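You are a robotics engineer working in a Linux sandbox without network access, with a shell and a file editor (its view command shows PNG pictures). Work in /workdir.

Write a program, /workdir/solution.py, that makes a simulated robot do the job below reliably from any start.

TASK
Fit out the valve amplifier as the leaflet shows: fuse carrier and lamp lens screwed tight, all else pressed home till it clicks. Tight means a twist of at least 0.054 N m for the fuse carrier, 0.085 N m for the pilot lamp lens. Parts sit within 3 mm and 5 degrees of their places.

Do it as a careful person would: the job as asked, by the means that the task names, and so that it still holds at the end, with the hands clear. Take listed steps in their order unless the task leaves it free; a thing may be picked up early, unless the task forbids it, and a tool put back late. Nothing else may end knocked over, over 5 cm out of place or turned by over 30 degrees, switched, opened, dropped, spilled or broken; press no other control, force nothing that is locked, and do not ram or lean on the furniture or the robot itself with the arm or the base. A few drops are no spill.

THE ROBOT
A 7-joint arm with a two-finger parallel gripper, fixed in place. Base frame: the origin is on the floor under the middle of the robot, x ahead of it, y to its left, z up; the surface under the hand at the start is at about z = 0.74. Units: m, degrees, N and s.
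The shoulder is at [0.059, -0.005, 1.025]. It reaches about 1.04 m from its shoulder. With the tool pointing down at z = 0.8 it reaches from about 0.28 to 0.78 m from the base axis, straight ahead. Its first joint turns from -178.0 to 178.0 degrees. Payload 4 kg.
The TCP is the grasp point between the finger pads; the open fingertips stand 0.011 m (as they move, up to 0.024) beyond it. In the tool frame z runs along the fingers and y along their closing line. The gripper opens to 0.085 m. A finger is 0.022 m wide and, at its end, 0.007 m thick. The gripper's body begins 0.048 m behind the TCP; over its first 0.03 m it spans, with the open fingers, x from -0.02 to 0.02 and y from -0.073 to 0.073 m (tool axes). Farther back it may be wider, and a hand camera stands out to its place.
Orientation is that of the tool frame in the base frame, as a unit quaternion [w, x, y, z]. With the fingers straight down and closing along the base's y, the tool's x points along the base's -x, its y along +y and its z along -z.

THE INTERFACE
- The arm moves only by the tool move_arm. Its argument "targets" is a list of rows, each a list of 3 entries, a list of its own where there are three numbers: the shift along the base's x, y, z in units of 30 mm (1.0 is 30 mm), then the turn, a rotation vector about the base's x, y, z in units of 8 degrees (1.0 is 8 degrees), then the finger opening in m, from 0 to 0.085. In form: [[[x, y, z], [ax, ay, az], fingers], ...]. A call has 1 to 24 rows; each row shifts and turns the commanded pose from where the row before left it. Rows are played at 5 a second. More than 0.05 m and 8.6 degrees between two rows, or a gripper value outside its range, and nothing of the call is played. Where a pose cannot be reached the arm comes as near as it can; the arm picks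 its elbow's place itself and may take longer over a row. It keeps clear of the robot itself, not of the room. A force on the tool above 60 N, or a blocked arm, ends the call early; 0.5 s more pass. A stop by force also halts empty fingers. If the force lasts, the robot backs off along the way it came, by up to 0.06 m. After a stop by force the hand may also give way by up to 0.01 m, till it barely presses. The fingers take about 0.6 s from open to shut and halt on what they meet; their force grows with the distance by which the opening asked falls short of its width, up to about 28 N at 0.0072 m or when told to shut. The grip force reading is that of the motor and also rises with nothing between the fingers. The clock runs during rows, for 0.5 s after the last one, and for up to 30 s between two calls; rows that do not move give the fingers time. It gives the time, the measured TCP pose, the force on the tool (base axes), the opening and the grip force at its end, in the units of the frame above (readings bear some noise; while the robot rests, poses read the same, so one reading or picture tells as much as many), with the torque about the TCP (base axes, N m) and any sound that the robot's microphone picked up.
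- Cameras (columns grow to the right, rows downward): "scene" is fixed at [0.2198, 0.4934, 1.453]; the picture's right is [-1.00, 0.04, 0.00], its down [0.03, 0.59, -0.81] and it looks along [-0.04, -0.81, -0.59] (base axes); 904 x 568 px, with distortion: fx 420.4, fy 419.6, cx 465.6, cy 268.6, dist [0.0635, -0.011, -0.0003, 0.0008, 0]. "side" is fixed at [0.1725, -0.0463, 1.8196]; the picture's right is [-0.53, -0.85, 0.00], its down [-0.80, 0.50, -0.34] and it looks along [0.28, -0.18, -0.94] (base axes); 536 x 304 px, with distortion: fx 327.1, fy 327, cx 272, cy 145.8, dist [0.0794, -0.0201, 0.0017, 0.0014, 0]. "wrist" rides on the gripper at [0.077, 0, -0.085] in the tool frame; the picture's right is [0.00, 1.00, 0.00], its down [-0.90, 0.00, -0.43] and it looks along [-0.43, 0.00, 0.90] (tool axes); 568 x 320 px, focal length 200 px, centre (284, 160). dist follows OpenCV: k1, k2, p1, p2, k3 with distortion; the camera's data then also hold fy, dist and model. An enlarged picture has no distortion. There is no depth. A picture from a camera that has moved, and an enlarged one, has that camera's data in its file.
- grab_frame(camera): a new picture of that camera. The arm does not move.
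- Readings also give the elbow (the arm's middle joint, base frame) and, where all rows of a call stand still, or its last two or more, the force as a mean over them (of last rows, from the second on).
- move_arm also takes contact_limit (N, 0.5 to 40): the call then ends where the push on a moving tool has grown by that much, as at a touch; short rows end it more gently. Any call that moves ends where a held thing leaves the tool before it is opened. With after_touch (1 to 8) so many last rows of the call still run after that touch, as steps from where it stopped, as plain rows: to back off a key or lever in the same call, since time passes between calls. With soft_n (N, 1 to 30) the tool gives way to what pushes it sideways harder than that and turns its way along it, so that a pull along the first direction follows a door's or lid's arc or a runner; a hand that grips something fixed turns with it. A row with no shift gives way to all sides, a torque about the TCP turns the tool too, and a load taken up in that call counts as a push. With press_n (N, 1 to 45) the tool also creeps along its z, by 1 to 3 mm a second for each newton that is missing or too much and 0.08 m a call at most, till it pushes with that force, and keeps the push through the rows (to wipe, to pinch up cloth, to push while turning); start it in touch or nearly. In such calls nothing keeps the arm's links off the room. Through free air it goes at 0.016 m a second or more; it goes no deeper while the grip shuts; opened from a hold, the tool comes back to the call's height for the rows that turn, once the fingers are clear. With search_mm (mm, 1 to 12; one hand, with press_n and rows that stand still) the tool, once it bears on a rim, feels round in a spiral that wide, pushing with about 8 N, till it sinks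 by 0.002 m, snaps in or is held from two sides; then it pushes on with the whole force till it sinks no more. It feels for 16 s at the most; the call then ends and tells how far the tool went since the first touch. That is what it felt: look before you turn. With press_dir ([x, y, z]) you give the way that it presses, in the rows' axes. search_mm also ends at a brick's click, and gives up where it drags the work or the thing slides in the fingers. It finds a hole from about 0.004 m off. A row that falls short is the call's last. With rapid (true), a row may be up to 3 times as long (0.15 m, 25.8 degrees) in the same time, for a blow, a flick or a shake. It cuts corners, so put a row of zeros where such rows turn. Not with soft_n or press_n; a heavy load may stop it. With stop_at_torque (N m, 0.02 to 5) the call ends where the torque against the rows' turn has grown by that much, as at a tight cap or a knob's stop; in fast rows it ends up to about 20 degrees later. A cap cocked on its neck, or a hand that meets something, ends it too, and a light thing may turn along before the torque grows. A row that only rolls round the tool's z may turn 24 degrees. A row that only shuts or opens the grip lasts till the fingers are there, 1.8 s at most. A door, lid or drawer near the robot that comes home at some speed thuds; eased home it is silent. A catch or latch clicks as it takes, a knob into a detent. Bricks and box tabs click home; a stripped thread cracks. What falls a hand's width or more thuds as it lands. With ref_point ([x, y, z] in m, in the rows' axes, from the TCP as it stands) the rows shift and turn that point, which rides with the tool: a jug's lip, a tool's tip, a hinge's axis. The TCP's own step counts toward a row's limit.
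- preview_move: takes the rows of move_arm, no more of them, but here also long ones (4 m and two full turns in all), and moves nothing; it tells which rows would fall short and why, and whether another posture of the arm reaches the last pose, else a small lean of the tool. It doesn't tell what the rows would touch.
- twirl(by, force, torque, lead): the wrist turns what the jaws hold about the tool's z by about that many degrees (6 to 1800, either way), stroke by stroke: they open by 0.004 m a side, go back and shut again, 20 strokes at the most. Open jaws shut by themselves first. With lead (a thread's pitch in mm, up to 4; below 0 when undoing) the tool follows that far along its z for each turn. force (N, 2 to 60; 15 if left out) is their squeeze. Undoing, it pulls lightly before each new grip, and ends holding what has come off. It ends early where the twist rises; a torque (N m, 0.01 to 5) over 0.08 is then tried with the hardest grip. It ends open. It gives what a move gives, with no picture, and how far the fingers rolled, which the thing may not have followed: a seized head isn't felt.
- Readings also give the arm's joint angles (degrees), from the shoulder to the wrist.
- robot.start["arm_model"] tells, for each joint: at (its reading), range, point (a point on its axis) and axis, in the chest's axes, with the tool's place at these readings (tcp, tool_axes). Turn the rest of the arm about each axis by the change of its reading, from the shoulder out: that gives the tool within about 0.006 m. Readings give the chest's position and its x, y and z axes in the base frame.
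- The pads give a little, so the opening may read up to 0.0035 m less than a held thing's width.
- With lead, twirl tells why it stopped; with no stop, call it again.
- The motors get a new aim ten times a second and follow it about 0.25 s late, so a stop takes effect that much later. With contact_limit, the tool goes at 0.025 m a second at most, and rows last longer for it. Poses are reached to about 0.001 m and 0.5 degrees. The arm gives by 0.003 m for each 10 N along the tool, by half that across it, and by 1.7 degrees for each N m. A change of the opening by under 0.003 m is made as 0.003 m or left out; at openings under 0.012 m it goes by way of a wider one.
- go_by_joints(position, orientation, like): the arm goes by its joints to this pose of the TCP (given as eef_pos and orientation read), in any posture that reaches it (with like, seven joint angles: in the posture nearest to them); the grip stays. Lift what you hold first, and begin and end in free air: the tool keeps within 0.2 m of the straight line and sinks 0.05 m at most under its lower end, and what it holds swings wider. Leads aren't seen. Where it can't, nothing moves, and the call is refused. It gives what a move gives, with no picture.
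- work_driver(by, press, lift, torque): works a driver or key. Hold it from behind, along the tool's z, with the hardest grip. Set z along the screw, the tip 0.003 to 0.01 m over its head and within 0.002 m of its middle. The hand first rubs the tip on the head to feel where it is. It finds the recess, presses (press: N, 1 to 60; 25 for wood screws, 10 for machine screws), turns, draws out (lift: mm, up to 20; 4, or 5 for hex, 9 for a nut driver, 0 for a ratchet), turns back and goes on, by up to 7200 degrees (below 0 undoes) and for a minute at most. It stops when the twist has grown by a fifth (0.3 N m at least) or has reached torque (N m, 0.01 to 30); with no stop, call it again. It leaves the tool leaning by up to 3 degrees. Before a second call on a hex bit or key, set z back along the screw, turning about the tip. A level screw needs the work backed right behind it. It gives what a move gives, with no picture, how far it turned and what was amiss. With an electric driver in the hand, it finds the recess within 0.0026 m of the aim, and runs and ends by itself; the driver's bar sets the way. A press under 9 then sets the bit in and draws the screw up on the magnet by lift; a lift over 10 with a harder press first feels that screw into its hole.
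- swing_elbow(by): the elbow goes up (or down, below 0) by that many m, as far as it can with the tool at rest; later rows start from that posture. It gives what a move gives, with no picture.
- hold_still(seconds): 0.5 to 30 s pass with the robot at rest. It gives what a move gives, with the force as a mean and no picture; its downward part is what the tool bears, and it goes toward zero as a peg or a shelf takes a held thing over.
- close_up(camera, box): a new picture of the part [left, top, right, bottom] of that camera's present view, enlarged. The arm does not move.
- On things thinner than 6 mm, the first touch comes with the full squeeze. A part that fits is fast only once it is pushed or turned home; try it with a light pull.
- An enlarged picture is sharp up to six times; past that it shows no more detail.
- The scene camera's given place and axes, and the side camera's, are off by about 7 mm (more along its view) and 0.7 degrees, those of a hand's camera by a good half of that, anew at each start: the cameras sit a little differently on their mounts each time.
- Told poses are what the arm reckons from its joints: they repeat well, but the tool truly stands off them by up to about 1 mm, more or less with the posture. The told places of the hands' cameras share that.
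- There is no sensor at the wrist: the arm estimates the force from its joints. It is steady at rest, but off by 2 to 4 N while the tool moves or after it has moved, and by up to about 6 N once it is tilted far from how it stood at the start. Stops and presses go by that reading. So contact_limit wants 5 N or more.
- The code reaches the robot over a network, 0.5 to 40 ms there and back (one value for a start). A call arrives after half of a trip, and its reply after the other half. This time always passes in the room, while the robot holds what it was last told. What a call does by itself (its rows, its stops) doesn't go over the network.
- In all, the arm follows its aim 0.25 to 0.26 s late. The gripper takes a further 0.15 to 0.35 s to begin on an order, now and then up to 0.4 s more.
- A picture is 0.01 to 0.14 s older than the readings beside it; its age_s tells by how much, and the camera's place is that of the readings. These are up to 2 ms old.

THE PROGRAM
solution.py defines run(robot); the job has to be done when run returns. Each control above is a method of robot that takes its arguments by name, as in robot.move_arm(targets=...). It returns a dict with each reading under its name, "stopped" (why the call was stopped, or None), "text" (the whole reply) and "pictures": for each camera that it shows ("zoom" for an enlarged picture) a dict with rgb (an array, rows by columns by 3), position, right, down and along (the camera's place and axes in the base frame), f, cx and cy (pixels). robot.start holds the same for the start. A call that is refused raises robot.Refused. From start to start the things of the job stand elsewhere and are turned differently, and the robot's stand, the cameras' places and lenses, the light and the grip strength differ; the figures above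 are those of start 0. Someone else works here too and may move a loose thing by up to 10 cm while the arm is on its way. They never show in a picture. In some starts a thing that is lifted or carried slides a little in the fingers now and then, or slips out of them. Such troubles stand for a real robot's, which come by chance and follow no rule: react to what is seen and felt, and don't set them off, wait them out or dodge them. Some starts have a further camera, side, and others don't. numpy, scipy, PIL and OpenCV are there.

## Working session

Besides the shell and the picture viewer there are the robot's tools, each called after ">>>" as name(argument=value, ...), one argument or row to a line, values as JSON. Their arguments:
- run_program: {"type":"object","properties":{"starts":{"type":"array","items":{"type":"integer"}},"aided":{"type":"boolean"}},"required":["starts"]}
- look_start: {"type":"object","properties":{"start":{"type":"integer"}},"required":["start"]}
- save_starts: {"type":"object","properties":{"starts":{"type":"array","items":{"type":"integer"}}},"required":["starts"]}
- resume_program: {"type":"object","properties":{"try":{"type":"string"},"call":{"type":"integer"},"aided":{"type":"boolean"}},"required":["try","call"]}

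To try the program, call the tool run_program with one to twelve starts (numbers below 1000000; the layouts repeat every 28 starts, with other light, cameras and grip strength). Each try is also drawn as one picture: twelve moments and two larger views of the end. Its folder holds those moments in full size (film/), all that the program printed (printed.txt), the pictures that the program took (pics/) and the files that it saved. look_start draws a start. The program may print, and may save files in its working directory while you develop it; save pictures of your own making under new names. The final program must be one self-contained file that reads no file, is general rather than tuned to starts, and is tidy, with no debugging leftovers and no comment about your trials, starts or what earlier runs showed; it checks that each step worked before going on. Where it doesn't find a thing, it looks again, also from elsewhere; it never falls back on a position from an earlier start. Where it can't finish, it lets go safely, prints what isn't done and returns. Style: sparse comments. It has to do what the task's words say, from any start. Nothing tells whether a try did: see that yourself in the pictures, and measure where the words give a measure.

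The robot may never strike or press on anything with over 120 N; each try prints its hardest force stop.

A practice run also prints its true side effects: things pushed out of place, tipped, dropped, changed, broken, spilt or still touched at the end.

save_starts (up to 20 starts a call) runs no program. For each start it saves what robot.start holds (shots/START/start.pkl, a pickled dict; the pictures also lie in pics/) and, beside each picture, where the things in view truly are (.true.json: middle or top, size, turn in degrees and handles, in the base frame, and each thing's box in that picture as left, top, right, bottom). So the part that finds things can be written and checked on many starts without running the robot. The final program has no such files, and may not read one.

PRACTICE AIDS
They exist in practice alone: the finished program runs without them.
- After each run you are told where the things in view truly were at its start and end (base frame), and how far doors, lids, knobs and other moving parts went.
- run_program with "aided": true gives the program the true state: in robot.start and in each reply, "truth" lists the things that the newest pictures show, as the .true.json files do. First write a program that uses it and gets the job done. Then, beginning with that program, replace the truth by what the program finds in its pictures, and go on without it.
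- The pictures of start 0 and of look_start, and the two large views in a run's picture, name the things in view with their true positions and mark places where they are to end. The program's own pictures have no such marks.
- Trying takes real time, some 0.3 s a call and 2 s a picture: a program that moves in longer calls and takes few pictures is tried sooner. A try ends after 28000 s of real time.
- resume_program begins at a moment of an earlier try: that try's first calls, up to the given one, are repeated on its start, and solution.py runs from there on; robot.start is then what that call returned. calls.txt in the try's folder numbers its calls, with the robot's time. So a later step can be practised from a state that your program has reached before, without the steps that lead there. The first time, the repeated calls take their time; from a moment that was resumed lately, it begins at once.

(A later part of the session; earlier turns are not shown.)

View /workdir/tmp/a.png

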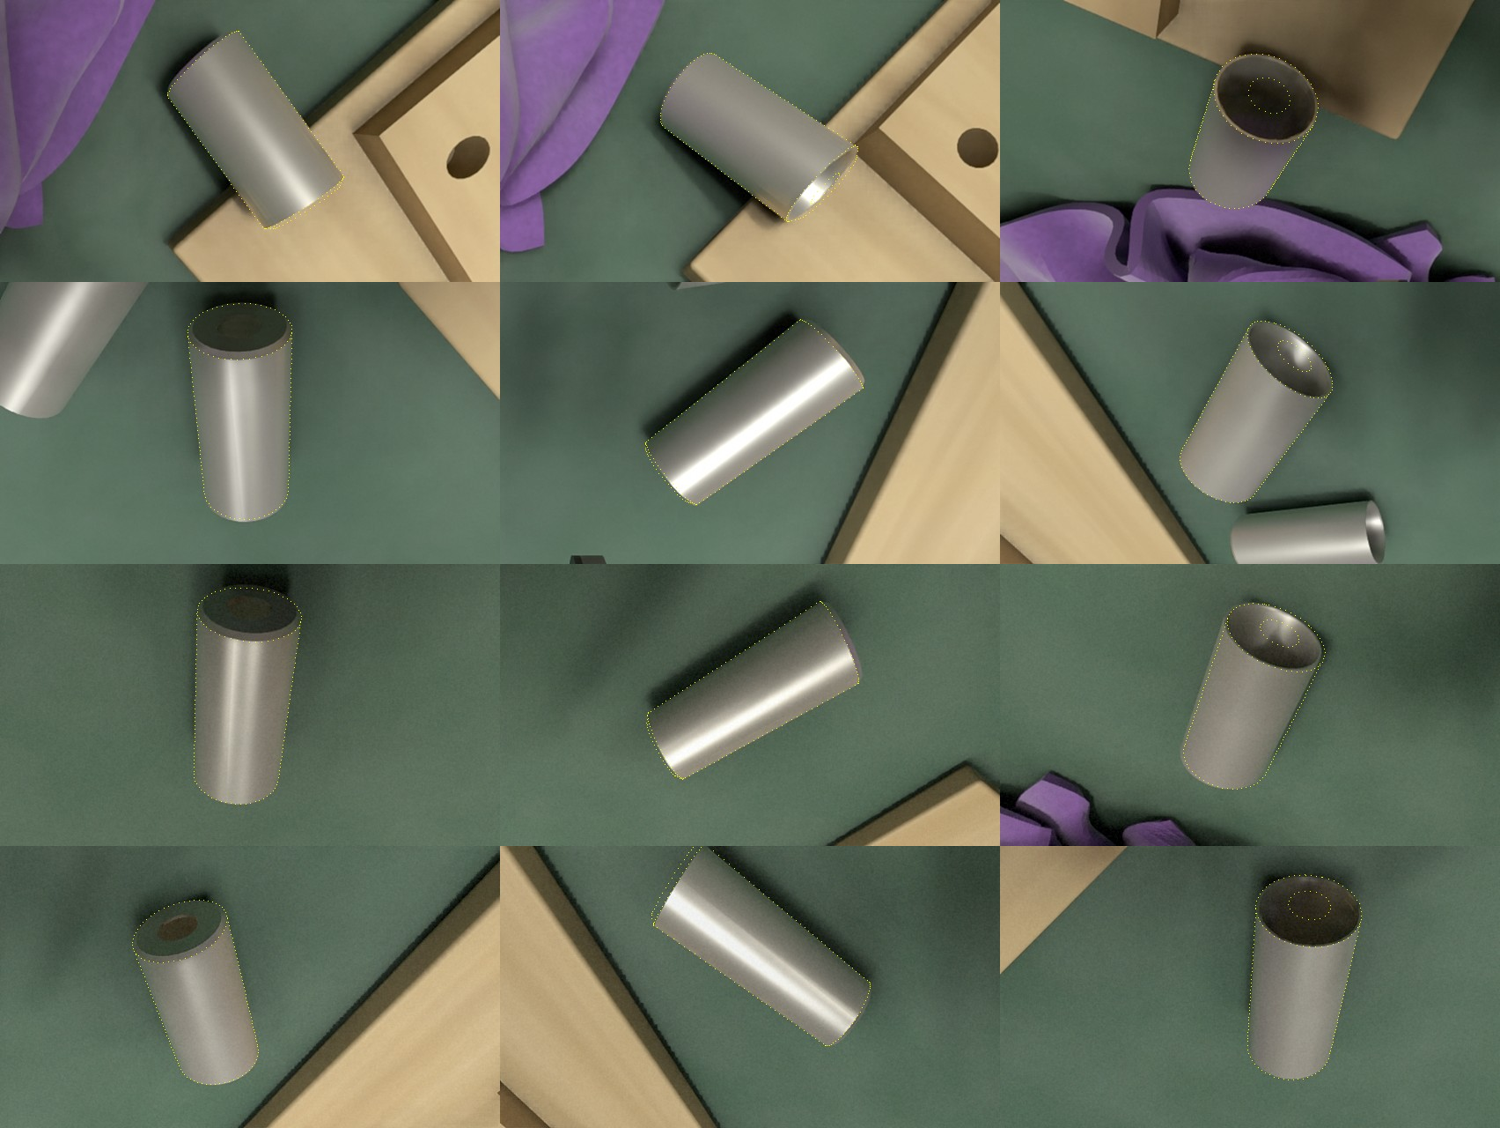

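```bash
cd /workdir; wc -l src/*.py dev/*.py; ls runs | tail -20; cat dev/cfg.json
```

```text
    78 src/a_math.py
   194 src/b_model.py
   160 src/c_arm.py
    90 src/c_world.py
   125 src/d_eyes.py
    96 src/d_move.py
   150 src/e_calib.py
    90 src/f_colour.py
   220 src/g_fit.py
   184 src/h_survey.py
   230 src/i_grasp.py
   103 src/j_scout.py
   190 src/k_hands.py
   130 src/l_main.py
    59 dev/ba0.py
     3 dev/build.py
     6 dev/ed.py
    71 dev/exp.py
    53 dev/hooks.py
    64 dev/lib0.py
    15 dev/load.py
    88 dev/main.py
    35 dev/meas.py
    22 dev/meas2.py
    10 dev/mont.py
    16 dev/off.py
    75 dev/sim.py
    11 dev/t1.py
    20 dev/t10.py
    14 dev/t11.py
    15 dev/t12.py
    20 dev/t13.py
    11 dev/t14.py
     9 dev/t15.py
    11 dev/t16.py
     9 dev/t17.py
     6 dev/t18.py
    22 dev/t19.py
    33 dev/t2.py
     6 dev/t20.py
    12 dev/t21.py
    10 dev/t22.py
     9 dev/t3.py
    10 dev/t4.py
    36 dev/t5.py
     8 dev/t6.py
    16 dev/t7.py
     9 dev/t8.py
    14 dev/t9.py
    20 dev/t_cal.py
    35 dev/t_cov.py
     8 dev/t_ik.py
    25 dev/t_lay.py
    12 dev/tile.py
  2968 total
014_start10
014_start12
014_start2
014_start8
014_start9
015_start10
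016_start0
016_start2
016_start6
016_start8
017_start0
017_start11
017_start12
017_start13
017_start3
017_start4
017_start5
017_start6
017_start7
017_start8
{"cached":1,"limit":3000,"same":4}
```

```bash
cd /workdir; cat src/a_math.py src/b_model.py
```

```text
"""Fits out the valve amplifier in the order of its leaflet.

Everything is planned in the bench frame: origin on the floor under the middle of the chassis,
x to the right along its front, y toward the leaflet, z up. Lengths are in metres.
"""
import contextlib
import functools
import itertools
from dataclasses import dataclass, replace

import cv2
import numpy as np
from scipy import ndimage
from scipy.optimize import least_squares, milp
from scipy.spatial.transform import Rotation

MM = 0.001
EX, EY, UP = np.eye(3)


class Trouble(Exception):
    """A step did not work out."""


class Lost(Trouble):
    """A part is not where it was thought to be."""


class Unreachable(Trouble):
    """The hand cannot get to a place."""


def unit(v):
    v = np.asarray(v, float)
    return v / np.maximum(np.linalg.norm(v, axis=-1, keepdims=True), 1e-12)


def turn(axis, degrees):
    return Rotation.from_rotvec(unit(axis) * np.radians(np.asarray(degrees, float))[..., None]).as_matrix()


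def rotvec(matrix):
    return np.degrees(Rotation.from_matrix(matrix).as_rotvec())


def heading(degrees):
    a = np.radians(degrees)
    return np.stack([np.cos(a), np.sin(a), np.zeros_like(a)], -1)


def bearing(v):
    return np.degrees(np.arctan2(v[..., 1], v[..., 0]))


def angle_between(a, b):
    return np.degrees(np.arccos(np.clip((unit(a) * unit(b)).sum(-1), -1, 1)))


def wrap(degrees):
    return (degrees + 180) % 360 - 180


def hand_axes(azimuth, lean=0.0):
    """Tool axes with the camera toward azimuth and the fingers leaning that way from straight down."""
    return turn(UP, azimuth) @ turn(EY, -np.asarray(lean, float)) @ np.diag([1.0, -1.0, -1.0])


def frame_along(axis):
    """Axes whose z is the given one."""
    a = unit(np.cross(axis, [0.31, 0.55, 0.775]))
    return np.stack([a, np.cross(axis, a), axis], -1)


def slant(azimuth, tilt):
    tilt = np.radians(tilt)
    return heading(azimuth) * np.sin(tilt)[..., None] + UP * np.cos(tilt)[..., None]


# ---------------------------------------------------------------- the kit, in millimetres where whole

TABLE, BOARD, DECK = 0.740, 0.754, 0.804
DECK_HALF = (0.180, 0.105)
DIALS = np.array([[x, -0.072, DECK] for x in (-0.115, -0.067, -0.019, 0.029, 0.077)])

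BLOCKS = {  # x, y and z ranges
    "table": (-665, 720, -420, 385, 690, 740),
    "board": (-428, 428, -154, 154, 730, 754),
    "chassis": (-180, 180, -105, 105, 750, 804),
    "rack": (-418, -230, -83, 33, 750, 768),
    "handle block": (233, 327, -43, 83, 750, 767),
    "bulb block": (368, 402, -33, 63, 750, 783),
    "big core": (-55, 23, 50, 91, 800, 863),
    "big bells": (-48, 16, 32, 106, 800, 856),
    "small core": (-146, -75, 50, 91, 800, 851),
    "small bells": (-138, -82, 36, 104, 800, 846),
    "wall": (-1500, 1500, 385, 600, 0, 2000),
    "shelf": (-1200, -675, -600, 400, 0, 2000),
}
POSTS = [(x / MM, -72, 4, 815) for x in DIALS[:, 0]] + [(x, -12, 12.5, 820) for x in (-118, -66, -14)]  # x, y, r, top
POSTS += [(46, -8, 16, 808.3), (112, -8, 16, 808.3), (66, 66, 16, 808.3), (124, -72, 8.5, 809), (122, 66, 9.5, 809)]

FINISHES = {  # what a pixel counts for: as it is, if loose, dark, pale, orange; and the finish's shine
    "black": (-1.0, 1.0, 1.0, 0.0, -0.8, 0.0),
    "cream": (-0.8, 0.3, -0.2, 1.5, -0.3, 0.5),
    "steel": (-0.8, 0.3, 0.7, 1.5, -0.3, 0.85),
    "hollow": (-0.6, 0.3, 1.0, 1.0, -0.3, 0.0),
    "glass": (-0.8, 0.4, 1.4, 0.8, -0.3, 0.0),
    "getter": (-0.9, 0.5, 1.4, 0.8, -0.3, 0.4),
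    "pins": (-0.2, 0.0, 0.6, 0.8, 0.3, 0.0),
    "mirror": (-0.4, 0.3, 0.6, 0.8, -0.2, 1.0),
    "orange": (-1.0, 0.6, -0.3, 0.0, 1.8, 0.0),
}


@dataclass(eq=False)
class Kind:
    """A turned part."""
    name: str
    outline: tuple  # (height, radius, finish up to the next point), from the middle of the foot to the top
    mark: str  # the finish that tells it from others
    grips: tuple = ()  # ranges of height where the fingers may take it
    peg: float = 0  # length that goes into a hole
    rings: tuple = ()  # (height, radius) of discs seen through the glass

    def __post_init__(self):
        self.heights, self.radii = np.array([row[:2] for row in self.outline], float).T * MM
        self.length, self.radius, self.peg = self.heights.max(), self.radii.max(), self.peg * MM
        self.finishes = [row[2] for row in self.outline[:-1]]
        self.sides = np.hypot(np.diff(self.heights), np.diff(self.radii))
        self.normals = np.c_[np.diff(self.heights), -np.diff(self.radii)] / self.sides[:, None]
        self.drums = []
        for a, b, r in zip(self.heights[:-1], self.heights[1:], np.maximum(self.radii[:-1], self.radii[1:])):
            if b > a and self.drums and abs(r - self.drums[-1][2]) < 1.2 * MM:
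                self.drums[-1] = self.drums[-1][0], b, max(r, self.drums[-1][2])
            elif b > a:
                self.drums.append((a, b, r))

    def radius_at(self, height):
        return np.interp(height, self.heights[1:-1], self.radii[1:-1])


def knob(colour):
    outline = (0, 0, colour), (0, 12, colour), (3, 12, colour), (5, 9.4, colour), (19, 8.7, colour), (19, 0)
    return Kind(colour + " knob", outline, colour, ((5.5, 19),))


def rod(name, length, radius):
    return Kind(name, ((0, 0, "steel"), (0, radius, "steel"), (length, radius, "steel"), (length, 0)), "steel")


BULB = Kind("pilot bulb", ((0, 0, "pins"), (0, 4, "pins"), (8, 4, "cream"), (8.5, 6, "cream"), (22, 6, "cream"),
                           (25.3, 3.6, "cream"), (25.7, 0)), "cream", ((9, 22),), 8)
FUSE = Kind("fuse carrier", ((0, 0, "steel"), (1.3, 3.1, "steel"), (27.5, 3.2, "black"), (27.5, 9.2, "black"),
                             (43.6, 9.2, "black"), (43.6, 0)), "black", ((28, 43.5),), 27)
LENS = Kind("lamp lens", ((0, 0, "hollow"), (0, 12.3, "mirror"), (17, 12.3, "mirror"), (17, 11.2, "orange"),
                          (24, 11.2, "orange"), (28.3, 8, "orange"), (30, 0)), "orange", ((0.5, 16.5),))
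CREAM_KNOB, BLACK_KNOB = knob("cream"), knob("black")
SMALL = Kind("small valve", ((0, 0, "pins"), (0, 6.3, "pins"), (6, 6.3, "pins"), (7, 10.4, "glass"),
                             (44, 10.4, "getter"), (48, 10.1, "getter"), (53, 5.8, "getter"), (55, 0)),
             "getter", ((8, 47),), 6, ((14, 8), (39.5, 8)))
SHIELD = Kind("valve shield", ((0, 0, "hollow"), (0, 13.9, "steel"), (58.5, 13.9, "steel"), (60, 12, "steel"),
                               (60, 5.5, "black"), (60, 0)), "steel", ((1, 58),))
OCTAL = (0, 0, "pins"), (0, 3.7, "pins"), (3.5, 3.7, "pins"), (3.5, 9.7, "pins")
POWER = Kind("power valve", (*OCTAL, (12.5, 9.7, "black"), (12.5, 15.9, "black"), (31, 15.9, "black"),
                             (31, 14.5, "glass"), (67.5, 14.5, "getter"), (73, 14, "getter"), (80, 8.5, "getter"),
                             (83, 0)), "black", ((13, 30.5), (31.5, 71)), 12.5, ((39.5, 12), (67, 12)))
RECTIFIER = Kind("rectifier", (*OCTAL, (12.5, 9.7, "orange"), (12.5, 15.9, "orange"), (30.5, 15.9, "orange"),
                               (30.5, 14.5, "glass"), (39, 15.5, "glass"), (61, 19.5, "glass"), (71, 17.5, "glass"),
                               (80, 13, "glass"), (85.5, 12.6, "getter"), (91, 12.3, "getter"), (95, 7.5, "getter"),
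                               (97, 0)), "orange", ((13, 30), (56, 66), (80, 91)), 12.5, ((39.5, 12), (75, 12)))
BAR, LEG, PEG = rod("bar", 70, 6), rod("leg", 42, 6), rod("peg", 10, 3.7)
HANDLE = Kind("handle", rod("", 68, 51).outline, "steel", peg=10)
BAR_HEIGHT, LEG_SPREAD = 0.0625, 0.045


@dataclass(eq=False)
class Part:
    kind: Kind
    foot: np.ndarray
    frame: np.ndarray  # its z runs from foot to top; a handle's bar lies along its y
    score: float = 0.0

    @classmethod
    def about(cls, kind, middle, axis, score=0.0):
        return cls(kind, middle - axis * kind.length / 2, frame_along(axis), score)

    @property
    def axis(self):
        return self.frame[:, 2]

    @property
    def middle(self):
        return self.at(self.kind.length / 2)

    def at(self, height):
        return self.foot + np.asarray(height)[..., None] * self.axis

    def carried(self, p, r):
        """The part as it lies when the frame that it is given in takes that pose."""
        return Part(self.kind, p + r @ self.foot, r @ self.frame, self.score)

    def seen_from(self, p, r):
        return self.carried(-p @ r, r.T)

    def moved(self, shift, spin=(0, 0, 0)):
        r = Rotation.from_rotvec(spin).as_matrix()
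        return self.carried(self.middle + shift - r @ self.middle, r)

    def pieces(self):
        """The turned parts that it consists of."""
        if self.kind is not HANDLE:
            return [self]
        pieces = [Part.about(BAR, BAR_HEIGHT * UP, EY)]
        pieces += [Part(kind, np.array([0, y, z]), np.eye(3)) for y in (-LEG_SPREAD, LEG_SPREAD)
                   for kind, z in ((LEG, HANDLE.peg), (PEG, 0))]
        return [piece.carried(self.foot, self.frame) for piece in pieces]

    def drums(self):
        stretch = {BAR: 0.016}
        return [(piece.at((a + b) / 2), piece.axis, (b - a) / 2 + stretch.get(piece.kind, 0), radius)
                for piece in self.pieces() for a, b, radius in piece.kind.drums]

    def skin(self, spacing=0.005):
        """Points on its surface."""
        points = []
        for piece in self.pieces():
            kind = piece.kind
            heights = np.r_[kind.heights + 1e-6, kind.heights - 1e-6, np.arange(0, kind.length, spacing)]
            heights = np.unique(heights.clip(0, kind.length))
            ring = heading(np.arange(0, 360, 30)) @ piece.frame.T
            points.append(piece.at(heights)[:, None] + kind.radius_at(heights)[:, None, None] * ring)
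        return np.vstack(points).reshape(-1, 3)


def upright(kind, x, y, z):
    return Part(kind, np.array([x, y, z]) * MM, np.eye(3))


HOLDERS = [upright(BULB, 385, -15, 775), upright(FUSE, 385, 45, 756)]
HOLDERS += [upright(kind, x, y, z) for x in (-258, -324, -390)
            for kind, y, z in ((SMALL, -64, 762), (POWER, 6, 755.5), (RECTIFIER, 6, 755.5))]
HOLDERS += [upright(HANDLE, x, 20, 758) for x in (250, 310)]


@dataclass(eq=False)
class Seat:
    label: str
    home: Part
    rim: float  # height of the foot where a part that is off centre is held up
    clear: float  # height of the foot over all that stands on the seat
    torque: float = 0  # to screw it with


def stands_in(part, seat):
    return (part.kind is seat.home.kind and np.linalg.norm((part.foot - seat.home.foot)[:2]) < 0.004
            and angle_between(part.axis, UP) < 6 and part.foot[2] < seat.rim - 0.0015)


SEATS = [Seat("PILOT", upright(BULB, 124, -72, 801), 0.809, 0.809),
         Seat("FUSE", upright(FUSE, 122, 66, 782), 0.809, 0.809, 0.08),
         Seat("PILOT", upright(LENS, 124, -72, 804), 0.811, 0.827, 0.12)]
SEATS += [Seat(f"dial {i + 1}", upright(BLACK_KNOB if 0 < i < 4 else CREAM_KNOB, x / MM, -72, 806), 0.815, 0.815)
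          for i, x in enumerate(DIALS[:, 0])]
SEATS += [Seat(f"ECC83 {i + 1}", upright(kind, x, -12, z), rim, clear)
          for kind, z, rim, clear in ((SMALL, 805, 0.814, 0.820), (SHIELD, 804, 0.820, 0.860))
          for i, x in enumerate((-118, -66, -14))]
SEATS += [Seat(label, upright(kind, x, y, 796), 0.8083, 0.8083) for label, kind, x, y in
          (("5Y3", RECTIFIER, 66, 66), ("left 6V6", POWER, 46, -8), ("right 6V6", POWER, 112, -8))]
SEATS += [Seat(side + " grommets", upright(HANDLE, x, 0, 796), 0.806, 0.806)
          for side, x in (("left", -166), ("right", 166))]
```

```bash
cd /workdir; cat src/c_arm.py src/c_world.py src/d_eyes.py
```

```text
# ---------------------------------------------------------------- arm

UPPER_ARM, FOREARM, WRIST_TO_TCP = 0.4208, 0.3144, 0.3095
JOINT_LOW = np.array([-175, -126, -175, 2, -175, -117, -175])
JOINT_HIGH = np.array([175, 126, 175, 145, 175, 117, 175])
JOINT_MARGIN = np.array([15, 10, 10, 12, 12, 6, 12])
FLANGE = np.diag([-1.0, -1.0, 1.0])
FULL_OPEN = 0.085
STILL = np.zeros(3), np.zeros(3)


class Kinematics:
    """The arm as a shoulder, an elbow and a wrist, in the bench frame."""

    def __init__(self, shoulder, yaw):
        self.shoulder = shoulder
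        self.base = turn(UP, yaw)

    def forward(self, q):
        r = self.base @ turn(UP, q[..., 0]) @ turn(EY, q[..., 1]) @ turn(UP, -q[..., 2])
        p = self.shoulder + UPPER_ARM * r[..., 2]
        r = r @ turn(EY, q[..., 3])
        p = p + FOREARM * r[..., 2]
        r = r @ turn(UP, -q[..., 4]) @ turn(EY, q[..., 5]) @ turn(UP, -q[..., 6]) @ FLANGE
        return p + WRIST_TO_TCP * r[..., 2], r

    def elbow(self, q):
        return self.shoulder + UPPER_ARM * (self.base @ turn(UP, q[..., 0]) @ turn(EY, q[..., 1]))[..., 2]

    def inverse(self, p, r, roll=0.0):
        """Joint angles for poses, the fifth near roll, and by how many degrees they keep inside their range."""
        w = (p - WRIST_TO_TCP * r[..., 2] - self.shoulder) @ self.base
        d = np.linalg.norm(w, axis=-1)
        bend = (d ** 2 - UPPER_ARM ** 2 - FOREARM ** 2) / (2 * UPPER_ARM * FOREARM)
        q4 = np.arccos(np.clip(bend, -1, 1))
        q2 = np.arccos(w[..., 2] / d) - np.arctan2(FOREARM * np.sin(q4), UPPER_ARM + FOREARM * np.cos(q4))
        forearm = self.base @ turn(UP, bearing(w)) @ turn(EY, np.degrees(q2 + q4))
        hand = np.swapaxes(forearm, -1, -2) @ r @ FLANGE
        side = np.where(np.abs(wrap(bearing(hand[..., 2]) + roll)) > 101, -1.0, 1.0)
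        q5 = -np.arctan2(side * hand[..., 1, 2], side * hand[..., 0, 2])
        q6 = side * np.arccos(np.clip(hand[..., 2, 2], -1, 1))
        q7 = -np.arctan2(side * hand[..., 2, 1], -side * hand[..., 2, 0])
        q = np.degrees(np.stack([np.radians(bearing(w)), q2, 0 * q2, q4, q5, q6, q7], -1))
        room = (np.minimum(q - JOINT_LOW, JOINT_HIGH - q) - JOINT_MARGIN).min(-1)
        return q, room - 100 * np.maximum(bend - 1, 0)

    def room_beside(self, p, r, q):
        """The room at poses close to those of q; none if the wrist would have to swing round."""
        near, room = self.inverse(p, r)
        return np.where(np.abs(near - q).max(-1) < 60, room, -90)


class Arm:
    """The robot's controls, with poses in the bench frame."""

    def __init__(self, robot):
        self.robot = robot
        self.reading = robot.start
        self.opening = FULL_OPEN
        self.snapped = False
        self.load = None  # the held part, in the tool frame
        self.origin, self.axes = np.zeros(3), np.eye(3)
        self.aim = self.p, self.r
        self.set_bench(np.zeros(3), 0.0)

    def set_bench(self, origin, yaw):
        p, r = self.origin + self.axes @ self.aim[0], self.axes @ self.aim[1]
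        self.origin, self.yaw, self.axes = np.asarray(origin, float), yaw, turn(UP, yaw)
        self.aim = (p - self.origin) @ self.axes, self.axes.T @ r
        start = self.robot.start
        points = np.array(start["arm_model"]["point"])
        shoulder = np.array(start["chest position"]) + [points[0, 0], points[0, 1], points[1, 2]]
        self.kin = Kinematics((shoulder - self.origin) @ self.axes, -yaw)

    @property
    def p(self):
        return (np.array(self.reading["eef_pos"]) - self.origin) @ self.axes

    @property
    def r(self):
        return self.axes.T @ Rotation.from_quat(np.roll(self.reading["orientation"], -1)).as_matrix()

    @property
    def q(self):
        return np.array(self.reading["joint angles"])

    @property
    def force(self):
        return np.array(self.reading.get("mean force", self.reading["force"])) @ self.axes

    @property
    def width(self):
        return self.reading["width"]

    def ask(self, name, **arguments):
        try:
            reply = getattr(self.robot, name)(**arguments)
        except self.robot.Refused as refusal:
            raise Trouble(f"{name} was refused: {refusal}") from refusal
        self.snapped |= any(line.startswith("heard") and "snap" in line for line in reply["text"].split("\n"))
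        return reply

    def call(self, name, **arguments):
        self.reading = self.ask(name, **arguments)
        self.sync()
        return self.reading

    def sync(self):
        """Takes the measured pose for the commanded one, as it is in free air."""
        self.aim = self.p, self.r

    def play(self, steps, **options):
        """Plays (shift, turn) steps from the commanded pose; tells why they ended early, if they did."""
        for i in range(0, len(steps), 24):
            p, r = self.aim
            rows = []
            for shift, spin in steps[i:i + 24]:
                rows.append([(self.axes @ shift / 0.03).tolist(), (self.axes @ spin / 8).tolist(), float(self.opening)])
                p, r = p + shift, Rotation.from_rotvec(spin, degrees=True).as_matrix() @ r
            reply = self.call("move_arm", targets=rows, **options)
            if self.load is not None and self.width < 0.004:
                kind, self.load = self.load.kind, None
                raise Lost(f"the {kind.name} slipped out")
            if reply["stopped"] or "out of reach" in reply["text"]:
                return reply["stopped"] or "out of reach"
            if "press_n" not in options:
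                self.aim = p, r
        return None

    def follow(self, legs, rest=1, **options):
        """Plays legs of poses and a step length one after the other, easing in and out of each."""
        steps, (p, r) = [], self.aim
        for poses, step in legs:
            ps, rs = (np.array(x) for x in zip((p, r), *poses))
            spins = rotvec(rs[1:] @ np.swapaxes(rs[:-1], 1, 2))
            cost = np.maximum(np.linalg.norm(np.diff(ps, axis=0), axis=1) / step, np.linalg.norm(spins, axis=1) / 8.2)
            marks = np.r_[0, np.cumsum(cost + 1e-9)]
            paces = np.r_[0.5, np.ones(int(marks[-1])), 0.5] if marks[-1] > 0.5 else np.ones(1)
            for s in np.cumsum(paces) / paces.sum() * marks[-1]:
                i = min(np.searchsorted(marks, s) - 1, len(cost) - 1)
                t = (s - marks[i]) / (marks[i + 1] - marks[i])
                p_next = ps[i] + t * (ps[i + 1] - ps[i])
                r_next = Rotation.from_rotvec(t * spins[i], degrees=True).as_matrix() @ rs[i]
                steps.append((p_next - p, rotvec(r_next @ r.T)))
                p, r = p_next, r_next
        return self.play(steps + [STILL] * rest, **options)

    def line(self, p, r=None, step=0.01, **options):
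        return self.follow([([(p, self.aim[1] if r is None else r)], step)], **options)

    def fingers(self, opening):
        self.opening = min(opening, FULL_OPEN)
        self.play([STILL])

    def by_joints(self, p, r):
        quaternion = np.roll(Rotation.from_matrix(self.axes @ r).as_quat(), 1)
        return self.call("go_by_joints", position=(self.origin + self.axes @ p).tolist(),
                         orientation=quaternion.tolist(), like=self.kin.inverse(p, r)[0].tolist())


# ---------------------------------------------------------------- what is in the way


def tip_reach(opening):
    """How far the fingertips stand beyond the TCP."""
    return np.sqrt(0.0575 ** 2 - (0.037 - (0.0854 - opening) / 2) ** 2) - 0.033


@functools.lru_cache(maxsize=None)
def hand_balls(opening):
    """The hand as balls (x, y, z, radius) in the tool frame."""
    h, t = opening / 2 / MM, tip_reach(opening) / MM
    knuckle = np.interp(h, [0, 10, 42.7], [58, 61, 64.4]), np.interp(h, [0, 10, 42.7], [-67.5, -71, -90])
    finger = [(x, h + 3.5, t - z, 3.5) for x in (-7.5, 0, 7.5) for z in (3.5, 9, 15, 21, 27, 34)]
    finger += [(x, h + y, t - 0.5, 0.5) for x in (-10.5, 0, 10.5) for y in (0.5, 6.5)]
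    finger += [(x, h + 9, t - z, 5) for x in (-3, 3) for z in (11, 19, 27, 35)]
    finger += [(x, h + y, t - 49.5, 8) for x in (-7.5, 7.5) for y in (9, 17, 25)]
    finger += [(x, y, z, 8) for x in (-7, 7) for y, z in np.linspace((h + 26, t - 50), knuckle, 4)[1:]]
    finger += [(x, y, z, 7) for x in (-12.5, 12.5) for y, z in np.linspace((h + 8, t - 47), (13, -78), 4)[:3]]
    finger += [(x, 10, -59, 10) for x in (-9, 9)] + [(0, 24, -84, 20), (0, 46, -88, 15)]
    finger += [(60, 24, -150, 26), (82, 14, -102, 24)]
    body = [(0, 0, -110, 39), (0, 0, -135, 40), (-42, 0, -100, 19), (-42, 0, -116, 19), (52, 0, -112, 20)]
    body += [(0, 0, -z, 49) for z in (165, 200, 240, 275, 310)]
    return np.array(finger + [(x, -y, z, r) for x, y, z, r in finger] + body) * MM


def drum_distance(points, middle, axis, half, radius):
    local = points - middle.astype(points.dtype)
    along = local @ axis.astype(points.dtype)
    a = np.abs(along) - half
    b = np.sqrt(np.maximum(np.einsum("...i,...i", local, local) - along ** 2, 0)) - radius
    return np.hypot(np.maximum(a, 0), np.maximum(b, 0)) + np.minimum(np.maximum(a, b), 0)


def box_distance(points, middle, half, axes):
    d = np.abs((points - middle.astype(points.dtype)) @ axes.astype(points.dtype)) - half.astype(points.dtype)
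    outside = np.maximum(d, 0)
    depth = np.minimum(np.maximum(np.maximum(d[:, 0], d[:, 1]), d[:, 2]), 0)
    return np.sqrt(np.einsum("ij,ij->i", outside, outside)) + depth


def distance_to(parts, points):
    return np.min([drum_distance(points, *drum) for part in parts for drum in part.drums()]
                  or [np.ones(points.shape[:-1])], 0)


def box(ranges):
    low, high = np.reshape(ranges, (3, 2)).T * MM
    return (low + high) / 2, (high - low) / 2, np.eye(3)


UNSEEN = [box((-650, -150, -400, 400, 740, 855)), box((-700, 700, -400, 400, 740, 825))]  # where parts may stand


class World:
    """Boxes and cylinders, with the distance to them."""

    def __init__(self):
        self.boxes = {name: box(ranges) for name, ranges in BLOCKS.items()}
        self.boxes["leaflet"] = np.array([0.015, 0.348, 0.810]), np.array([0.28, 0.175, 0.1]), turn(EX, 53.5)
        self.posts = [(np.array([x, y, DECK / MM]) * MM, UP, top * MM - DECK, radius * MM) for x, y, radius, top in POSTS]
        self.unseen = UNSEEN
        self.fitted, self.loose, self.heaps = [], [], []

    def distance(self, points, reach=0.08, without=None, loose=True):
        """Distance from points to all that lies within reach of them."""
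        flat = points.reshape(-1, 3).astype(np.float32)
        nearest = np.full(len(flat), reach, np.float32)
        if not len(flat):
            return nearest.reshape(points.shape[:-1])
        columns = np.ascontiguousarray(flat.T)
        low, high = columns.min(1), columns.max(1)
        parts = self.fitted + self.loose * loose
        drums = self.posts + self.heaps * loose + [drum for part in parts if part is not without for drum in part.drums()]
        solids = [(box_distance, b, np.abs(b[2]) @ b[1]) for b in [*self.boxes.values()] + self.unseen * loose]
        solids += [(drum_distance, d, np.abs(d[1]) * d[2] + d[3]) for d in drums]
        for measure, solid, span in solids:
            first, last = solid[0] - span - reach, solid[0] + span + reach
            if (first < high).all() and (last > low).all():
                near = np.flatnonzero((columns[2] < last[2]) & (columns[0] > first[0]) & (columns[0] < last[0])
                                      & (columns[1] > first[1]) & (columns[1] < last[1]))
                nearest[near] = np.minimum(nearest[near], measure(flat[near], *solid))
        return nearest.reshape(points.shape[:-1])

    def clearance(self, p, r, balls, **options):
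        """The least gap between the balls, riding with the tool, and the world, for each pose."""
        points = p[..., None, :] + balls[:, :3] @ np.swapaxes(r, -1, -2)
        return (self.distance(points, **options) - balls[:, 3]).min(-1)


# ---------------------------------------------------------------- cameras


class View:
    """A picture with its camera's place and axes in the bench frame."""

    def __init__(self, picture, arm, mount=None):
        self.picture, self.rgb = picture, picture["rgb"]
        self.focal = np.array([picture["f"], picture.get("fy", picture["f"])])
        self.centre = np.array([picture["cx"], picture["cy"]]) - 0.5
        self.dist = picture.get("dist")
        self.place(arm.origin, arm.axes, np.zeros(6) if mount is None else mount)

    def place(self, origin, bench_axes, mount):
        u, _, v = np.linalg.svd(np.array([self.picture[k] for k in ("right", "down", "along")]).T)
        told = u @ v
        self.at = (self.picture["position"] + told @ mount[:3] - origin) @ bench_axes
        self.axes = bench_axes.T @ told @ Rotation.from_rotvec(mount[3:]).as_matrix()
        return self

    def project(self, points):
        local = (points - self.at) @ self.axes
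        xy = local[..., :2] / np.maximum(local[..., 2:], 1e-3)
        if self.dist is not None:
            k1, k2, p1, p2, k3 = self.dist
            x, y = xy[..., 0], xy[..., 1]
            rr = np.minimum(x * x + y * y, 3.0)
            gain = 1 + rr * (k1 + rr * (k2 + rr * k3))
            xy = np.stack([x * gain + 2 * p1 * x * y + p2 * (rr + 2 * x * x),
                           y * gain + p1 * (rr + 2 * y * y) + 2 * p2 * x * y], -1)
        return xy * self.focal + self.centre

    def rays(self, pixels):
        xy = (np.asarray(pixels, float) - self.centre) / self.focal
        if self.dist is not None:
            xy = cv2.undistortPoints(xy.reshape(-1, 1, 2), np.eye(3), np.asarray(self.dist)).reshape(xy.shape)
        return np.concatenate([xy, np.ones(xy.shape[:-1] + (1,))], -1) @ self.axes.T

    def on_level(self, pixels, z):
        rays = self.rays(pixels)
        return self.at + rays * (z - self.at[2]) / np.minimum(rays[..., 2:], -1e-3)

    def inside(self, pixels, border=0):
        h, w = self.rgb.shape[:2]
        u, v = pixels[..., 0], pixels[..., 1]
        return (u >= border) & (u <= w - 1 - border) & (v >= border) & (v <= h - 1 - border)

    def flatten(self, image, middle, half, step):
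        """The picture as a map of the level plane through middle; rows run along y."""
        xs, ys = (np.arange(-round(h / step), round(h / step) + 1) * step for h in half)
        grid = np.stack([*np.meshgrid(xs, ys), np.zeros((len(ys), len(xs)))], -1) + middle
        uv = self.project(grid).astype(np.float32)
        return cv2.remap(image, uv[..., 0], uv[..., 1], cv2.INTER_LINEAR), self.inside(uv)


class Eyes:
    """Takes pictures, and knows how the hand camera truly sits."""

    def __init__(self, mover):
        self.mover, self.arm = mover, mover.arm
        arm = self.arm
        self.mount = np.zeros(6)
        self.wide = arm.robot.start["pictures"]["wrist"]
        self.size = np.array(self.wide["rgb"].shape[1::-1])
        self.told = View(self.wide, arm, self.mount)
        self.told = (self.told.at - arm.p) @ arm.r, arm.r.T @ self.told.axes

    @property
    def in_tool(self):
        at, axes = self.told
        return at + axes @ self.mount[:3], axes @ Rotation.from_rotvec(self.mount[3:]).as_matrix()

    def pose_for(self, point, distance, azimuth, lean, above=0.0, aside=0.0):
        """A tool pose that shows the point so many degrees above and beside the picture's middle."""
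        at, axes = self.in_tool
        r = hand_axes(azimuth, lean)
        sight = unit(np.stack([np.tan(np.radians(aside)), -np.tan(np.radians(above)), np.ones_like(above)], -1))
        offset = at + np.asarray(distance)[..., None] * sight @ axes.T
        return point - (r @ offset[..., None])[..., 0], r

    def go_and_see(self, point, toward, distance, span, part=None):
        """A picture of the point from as near to the direction toward as the arm can come."""
        arm, mover = self.arm, self.mover
        wide = span > 0.8 * distance
        grid = np.meshgrid([1, 1.25, 1.6], np.arange(-30, 211, 15), np.arange(-30, 71, 10),
                           [16] if wide else [8, 22], [0] if wide else [-25, 0, 25])
        far, azimuth, lean, above, aside = (g.ravel().astype(float) for g in grid)
        p, r = self.pose_for(point, far * distance, azimuth, lean, above, aside)
        q, room = arm.kin.inverse(p, r)
        sight = unit(p + r @ self.in_tool[0] - point)
        cost = (angle_between(sight, toward) + 25 * (far - 1) + 0.1 * np.abs(aside)
                + 0.06 * np.abs(q - arm.q).max(-1) + 0.04 * np.abs(q[:, 4:] * [1, 0, 1]).max(-1))
        order = np.argsort(cost + 1e3 * (room <= 0))[:min(400, (room > 0).sum())]
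        if part is not None:
            path = point + sight[order, None] * np.arange(part.kind.radius + 0.004, 0.12, 0.006)[:, None]
            cost[order] += 40 * (mover.world.distance(path, reach=0.01, without=part).min(1) < 0.005)
            order = order[np.argsort(cost[order])]
        for i in order[mover.gaps(p[order], r[order], q[order], mover.balls) > BERTH + 5 * MM][:8]:
            if mover.travel(p[i], r[i], rest=2):
                return self.wrist(point, span)
        raise Unreachable("no place to look from")

    def wrist(self, point=None, span=None):
        """A picture from the hand; with a point, enlarged so that it shows a ball of that span there."""
        arm = self.arm
        if point is None:
            picture = arm.ask("grab_frame", camera="wrist")["pictures"]["wrist"]
        else:
            at, axes = self.in_tool
            local = ((point - arm.p) @ arm.r - at) @ axes
            focal = self.wide["f"]
            stretch = np.linalg.norm(local) / local[2]
            zoom = np.clip(self.size[1] * local[2] / (focal * span * stretch), 1.01, 6)
            half = self.size / 2 / zoom
            middle = np.clip(local[:2] / local[2] * focal + self.size / 2, half, self.size - half)
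            box = np.r_[middle - half, middle + half]
            picture = arm.ask("close_up", camera="wrist", box=box.tolist())["pictures"]["zoom"]
        view = View(picture, arm, self.mount)
        view.hand = arm.p, arm.r, arm.width
        return view

    def fixed(self, camera):
        return View(self.arm.ask("grab_frame", camera=camera)["pictures"][camera], self.arm)
```

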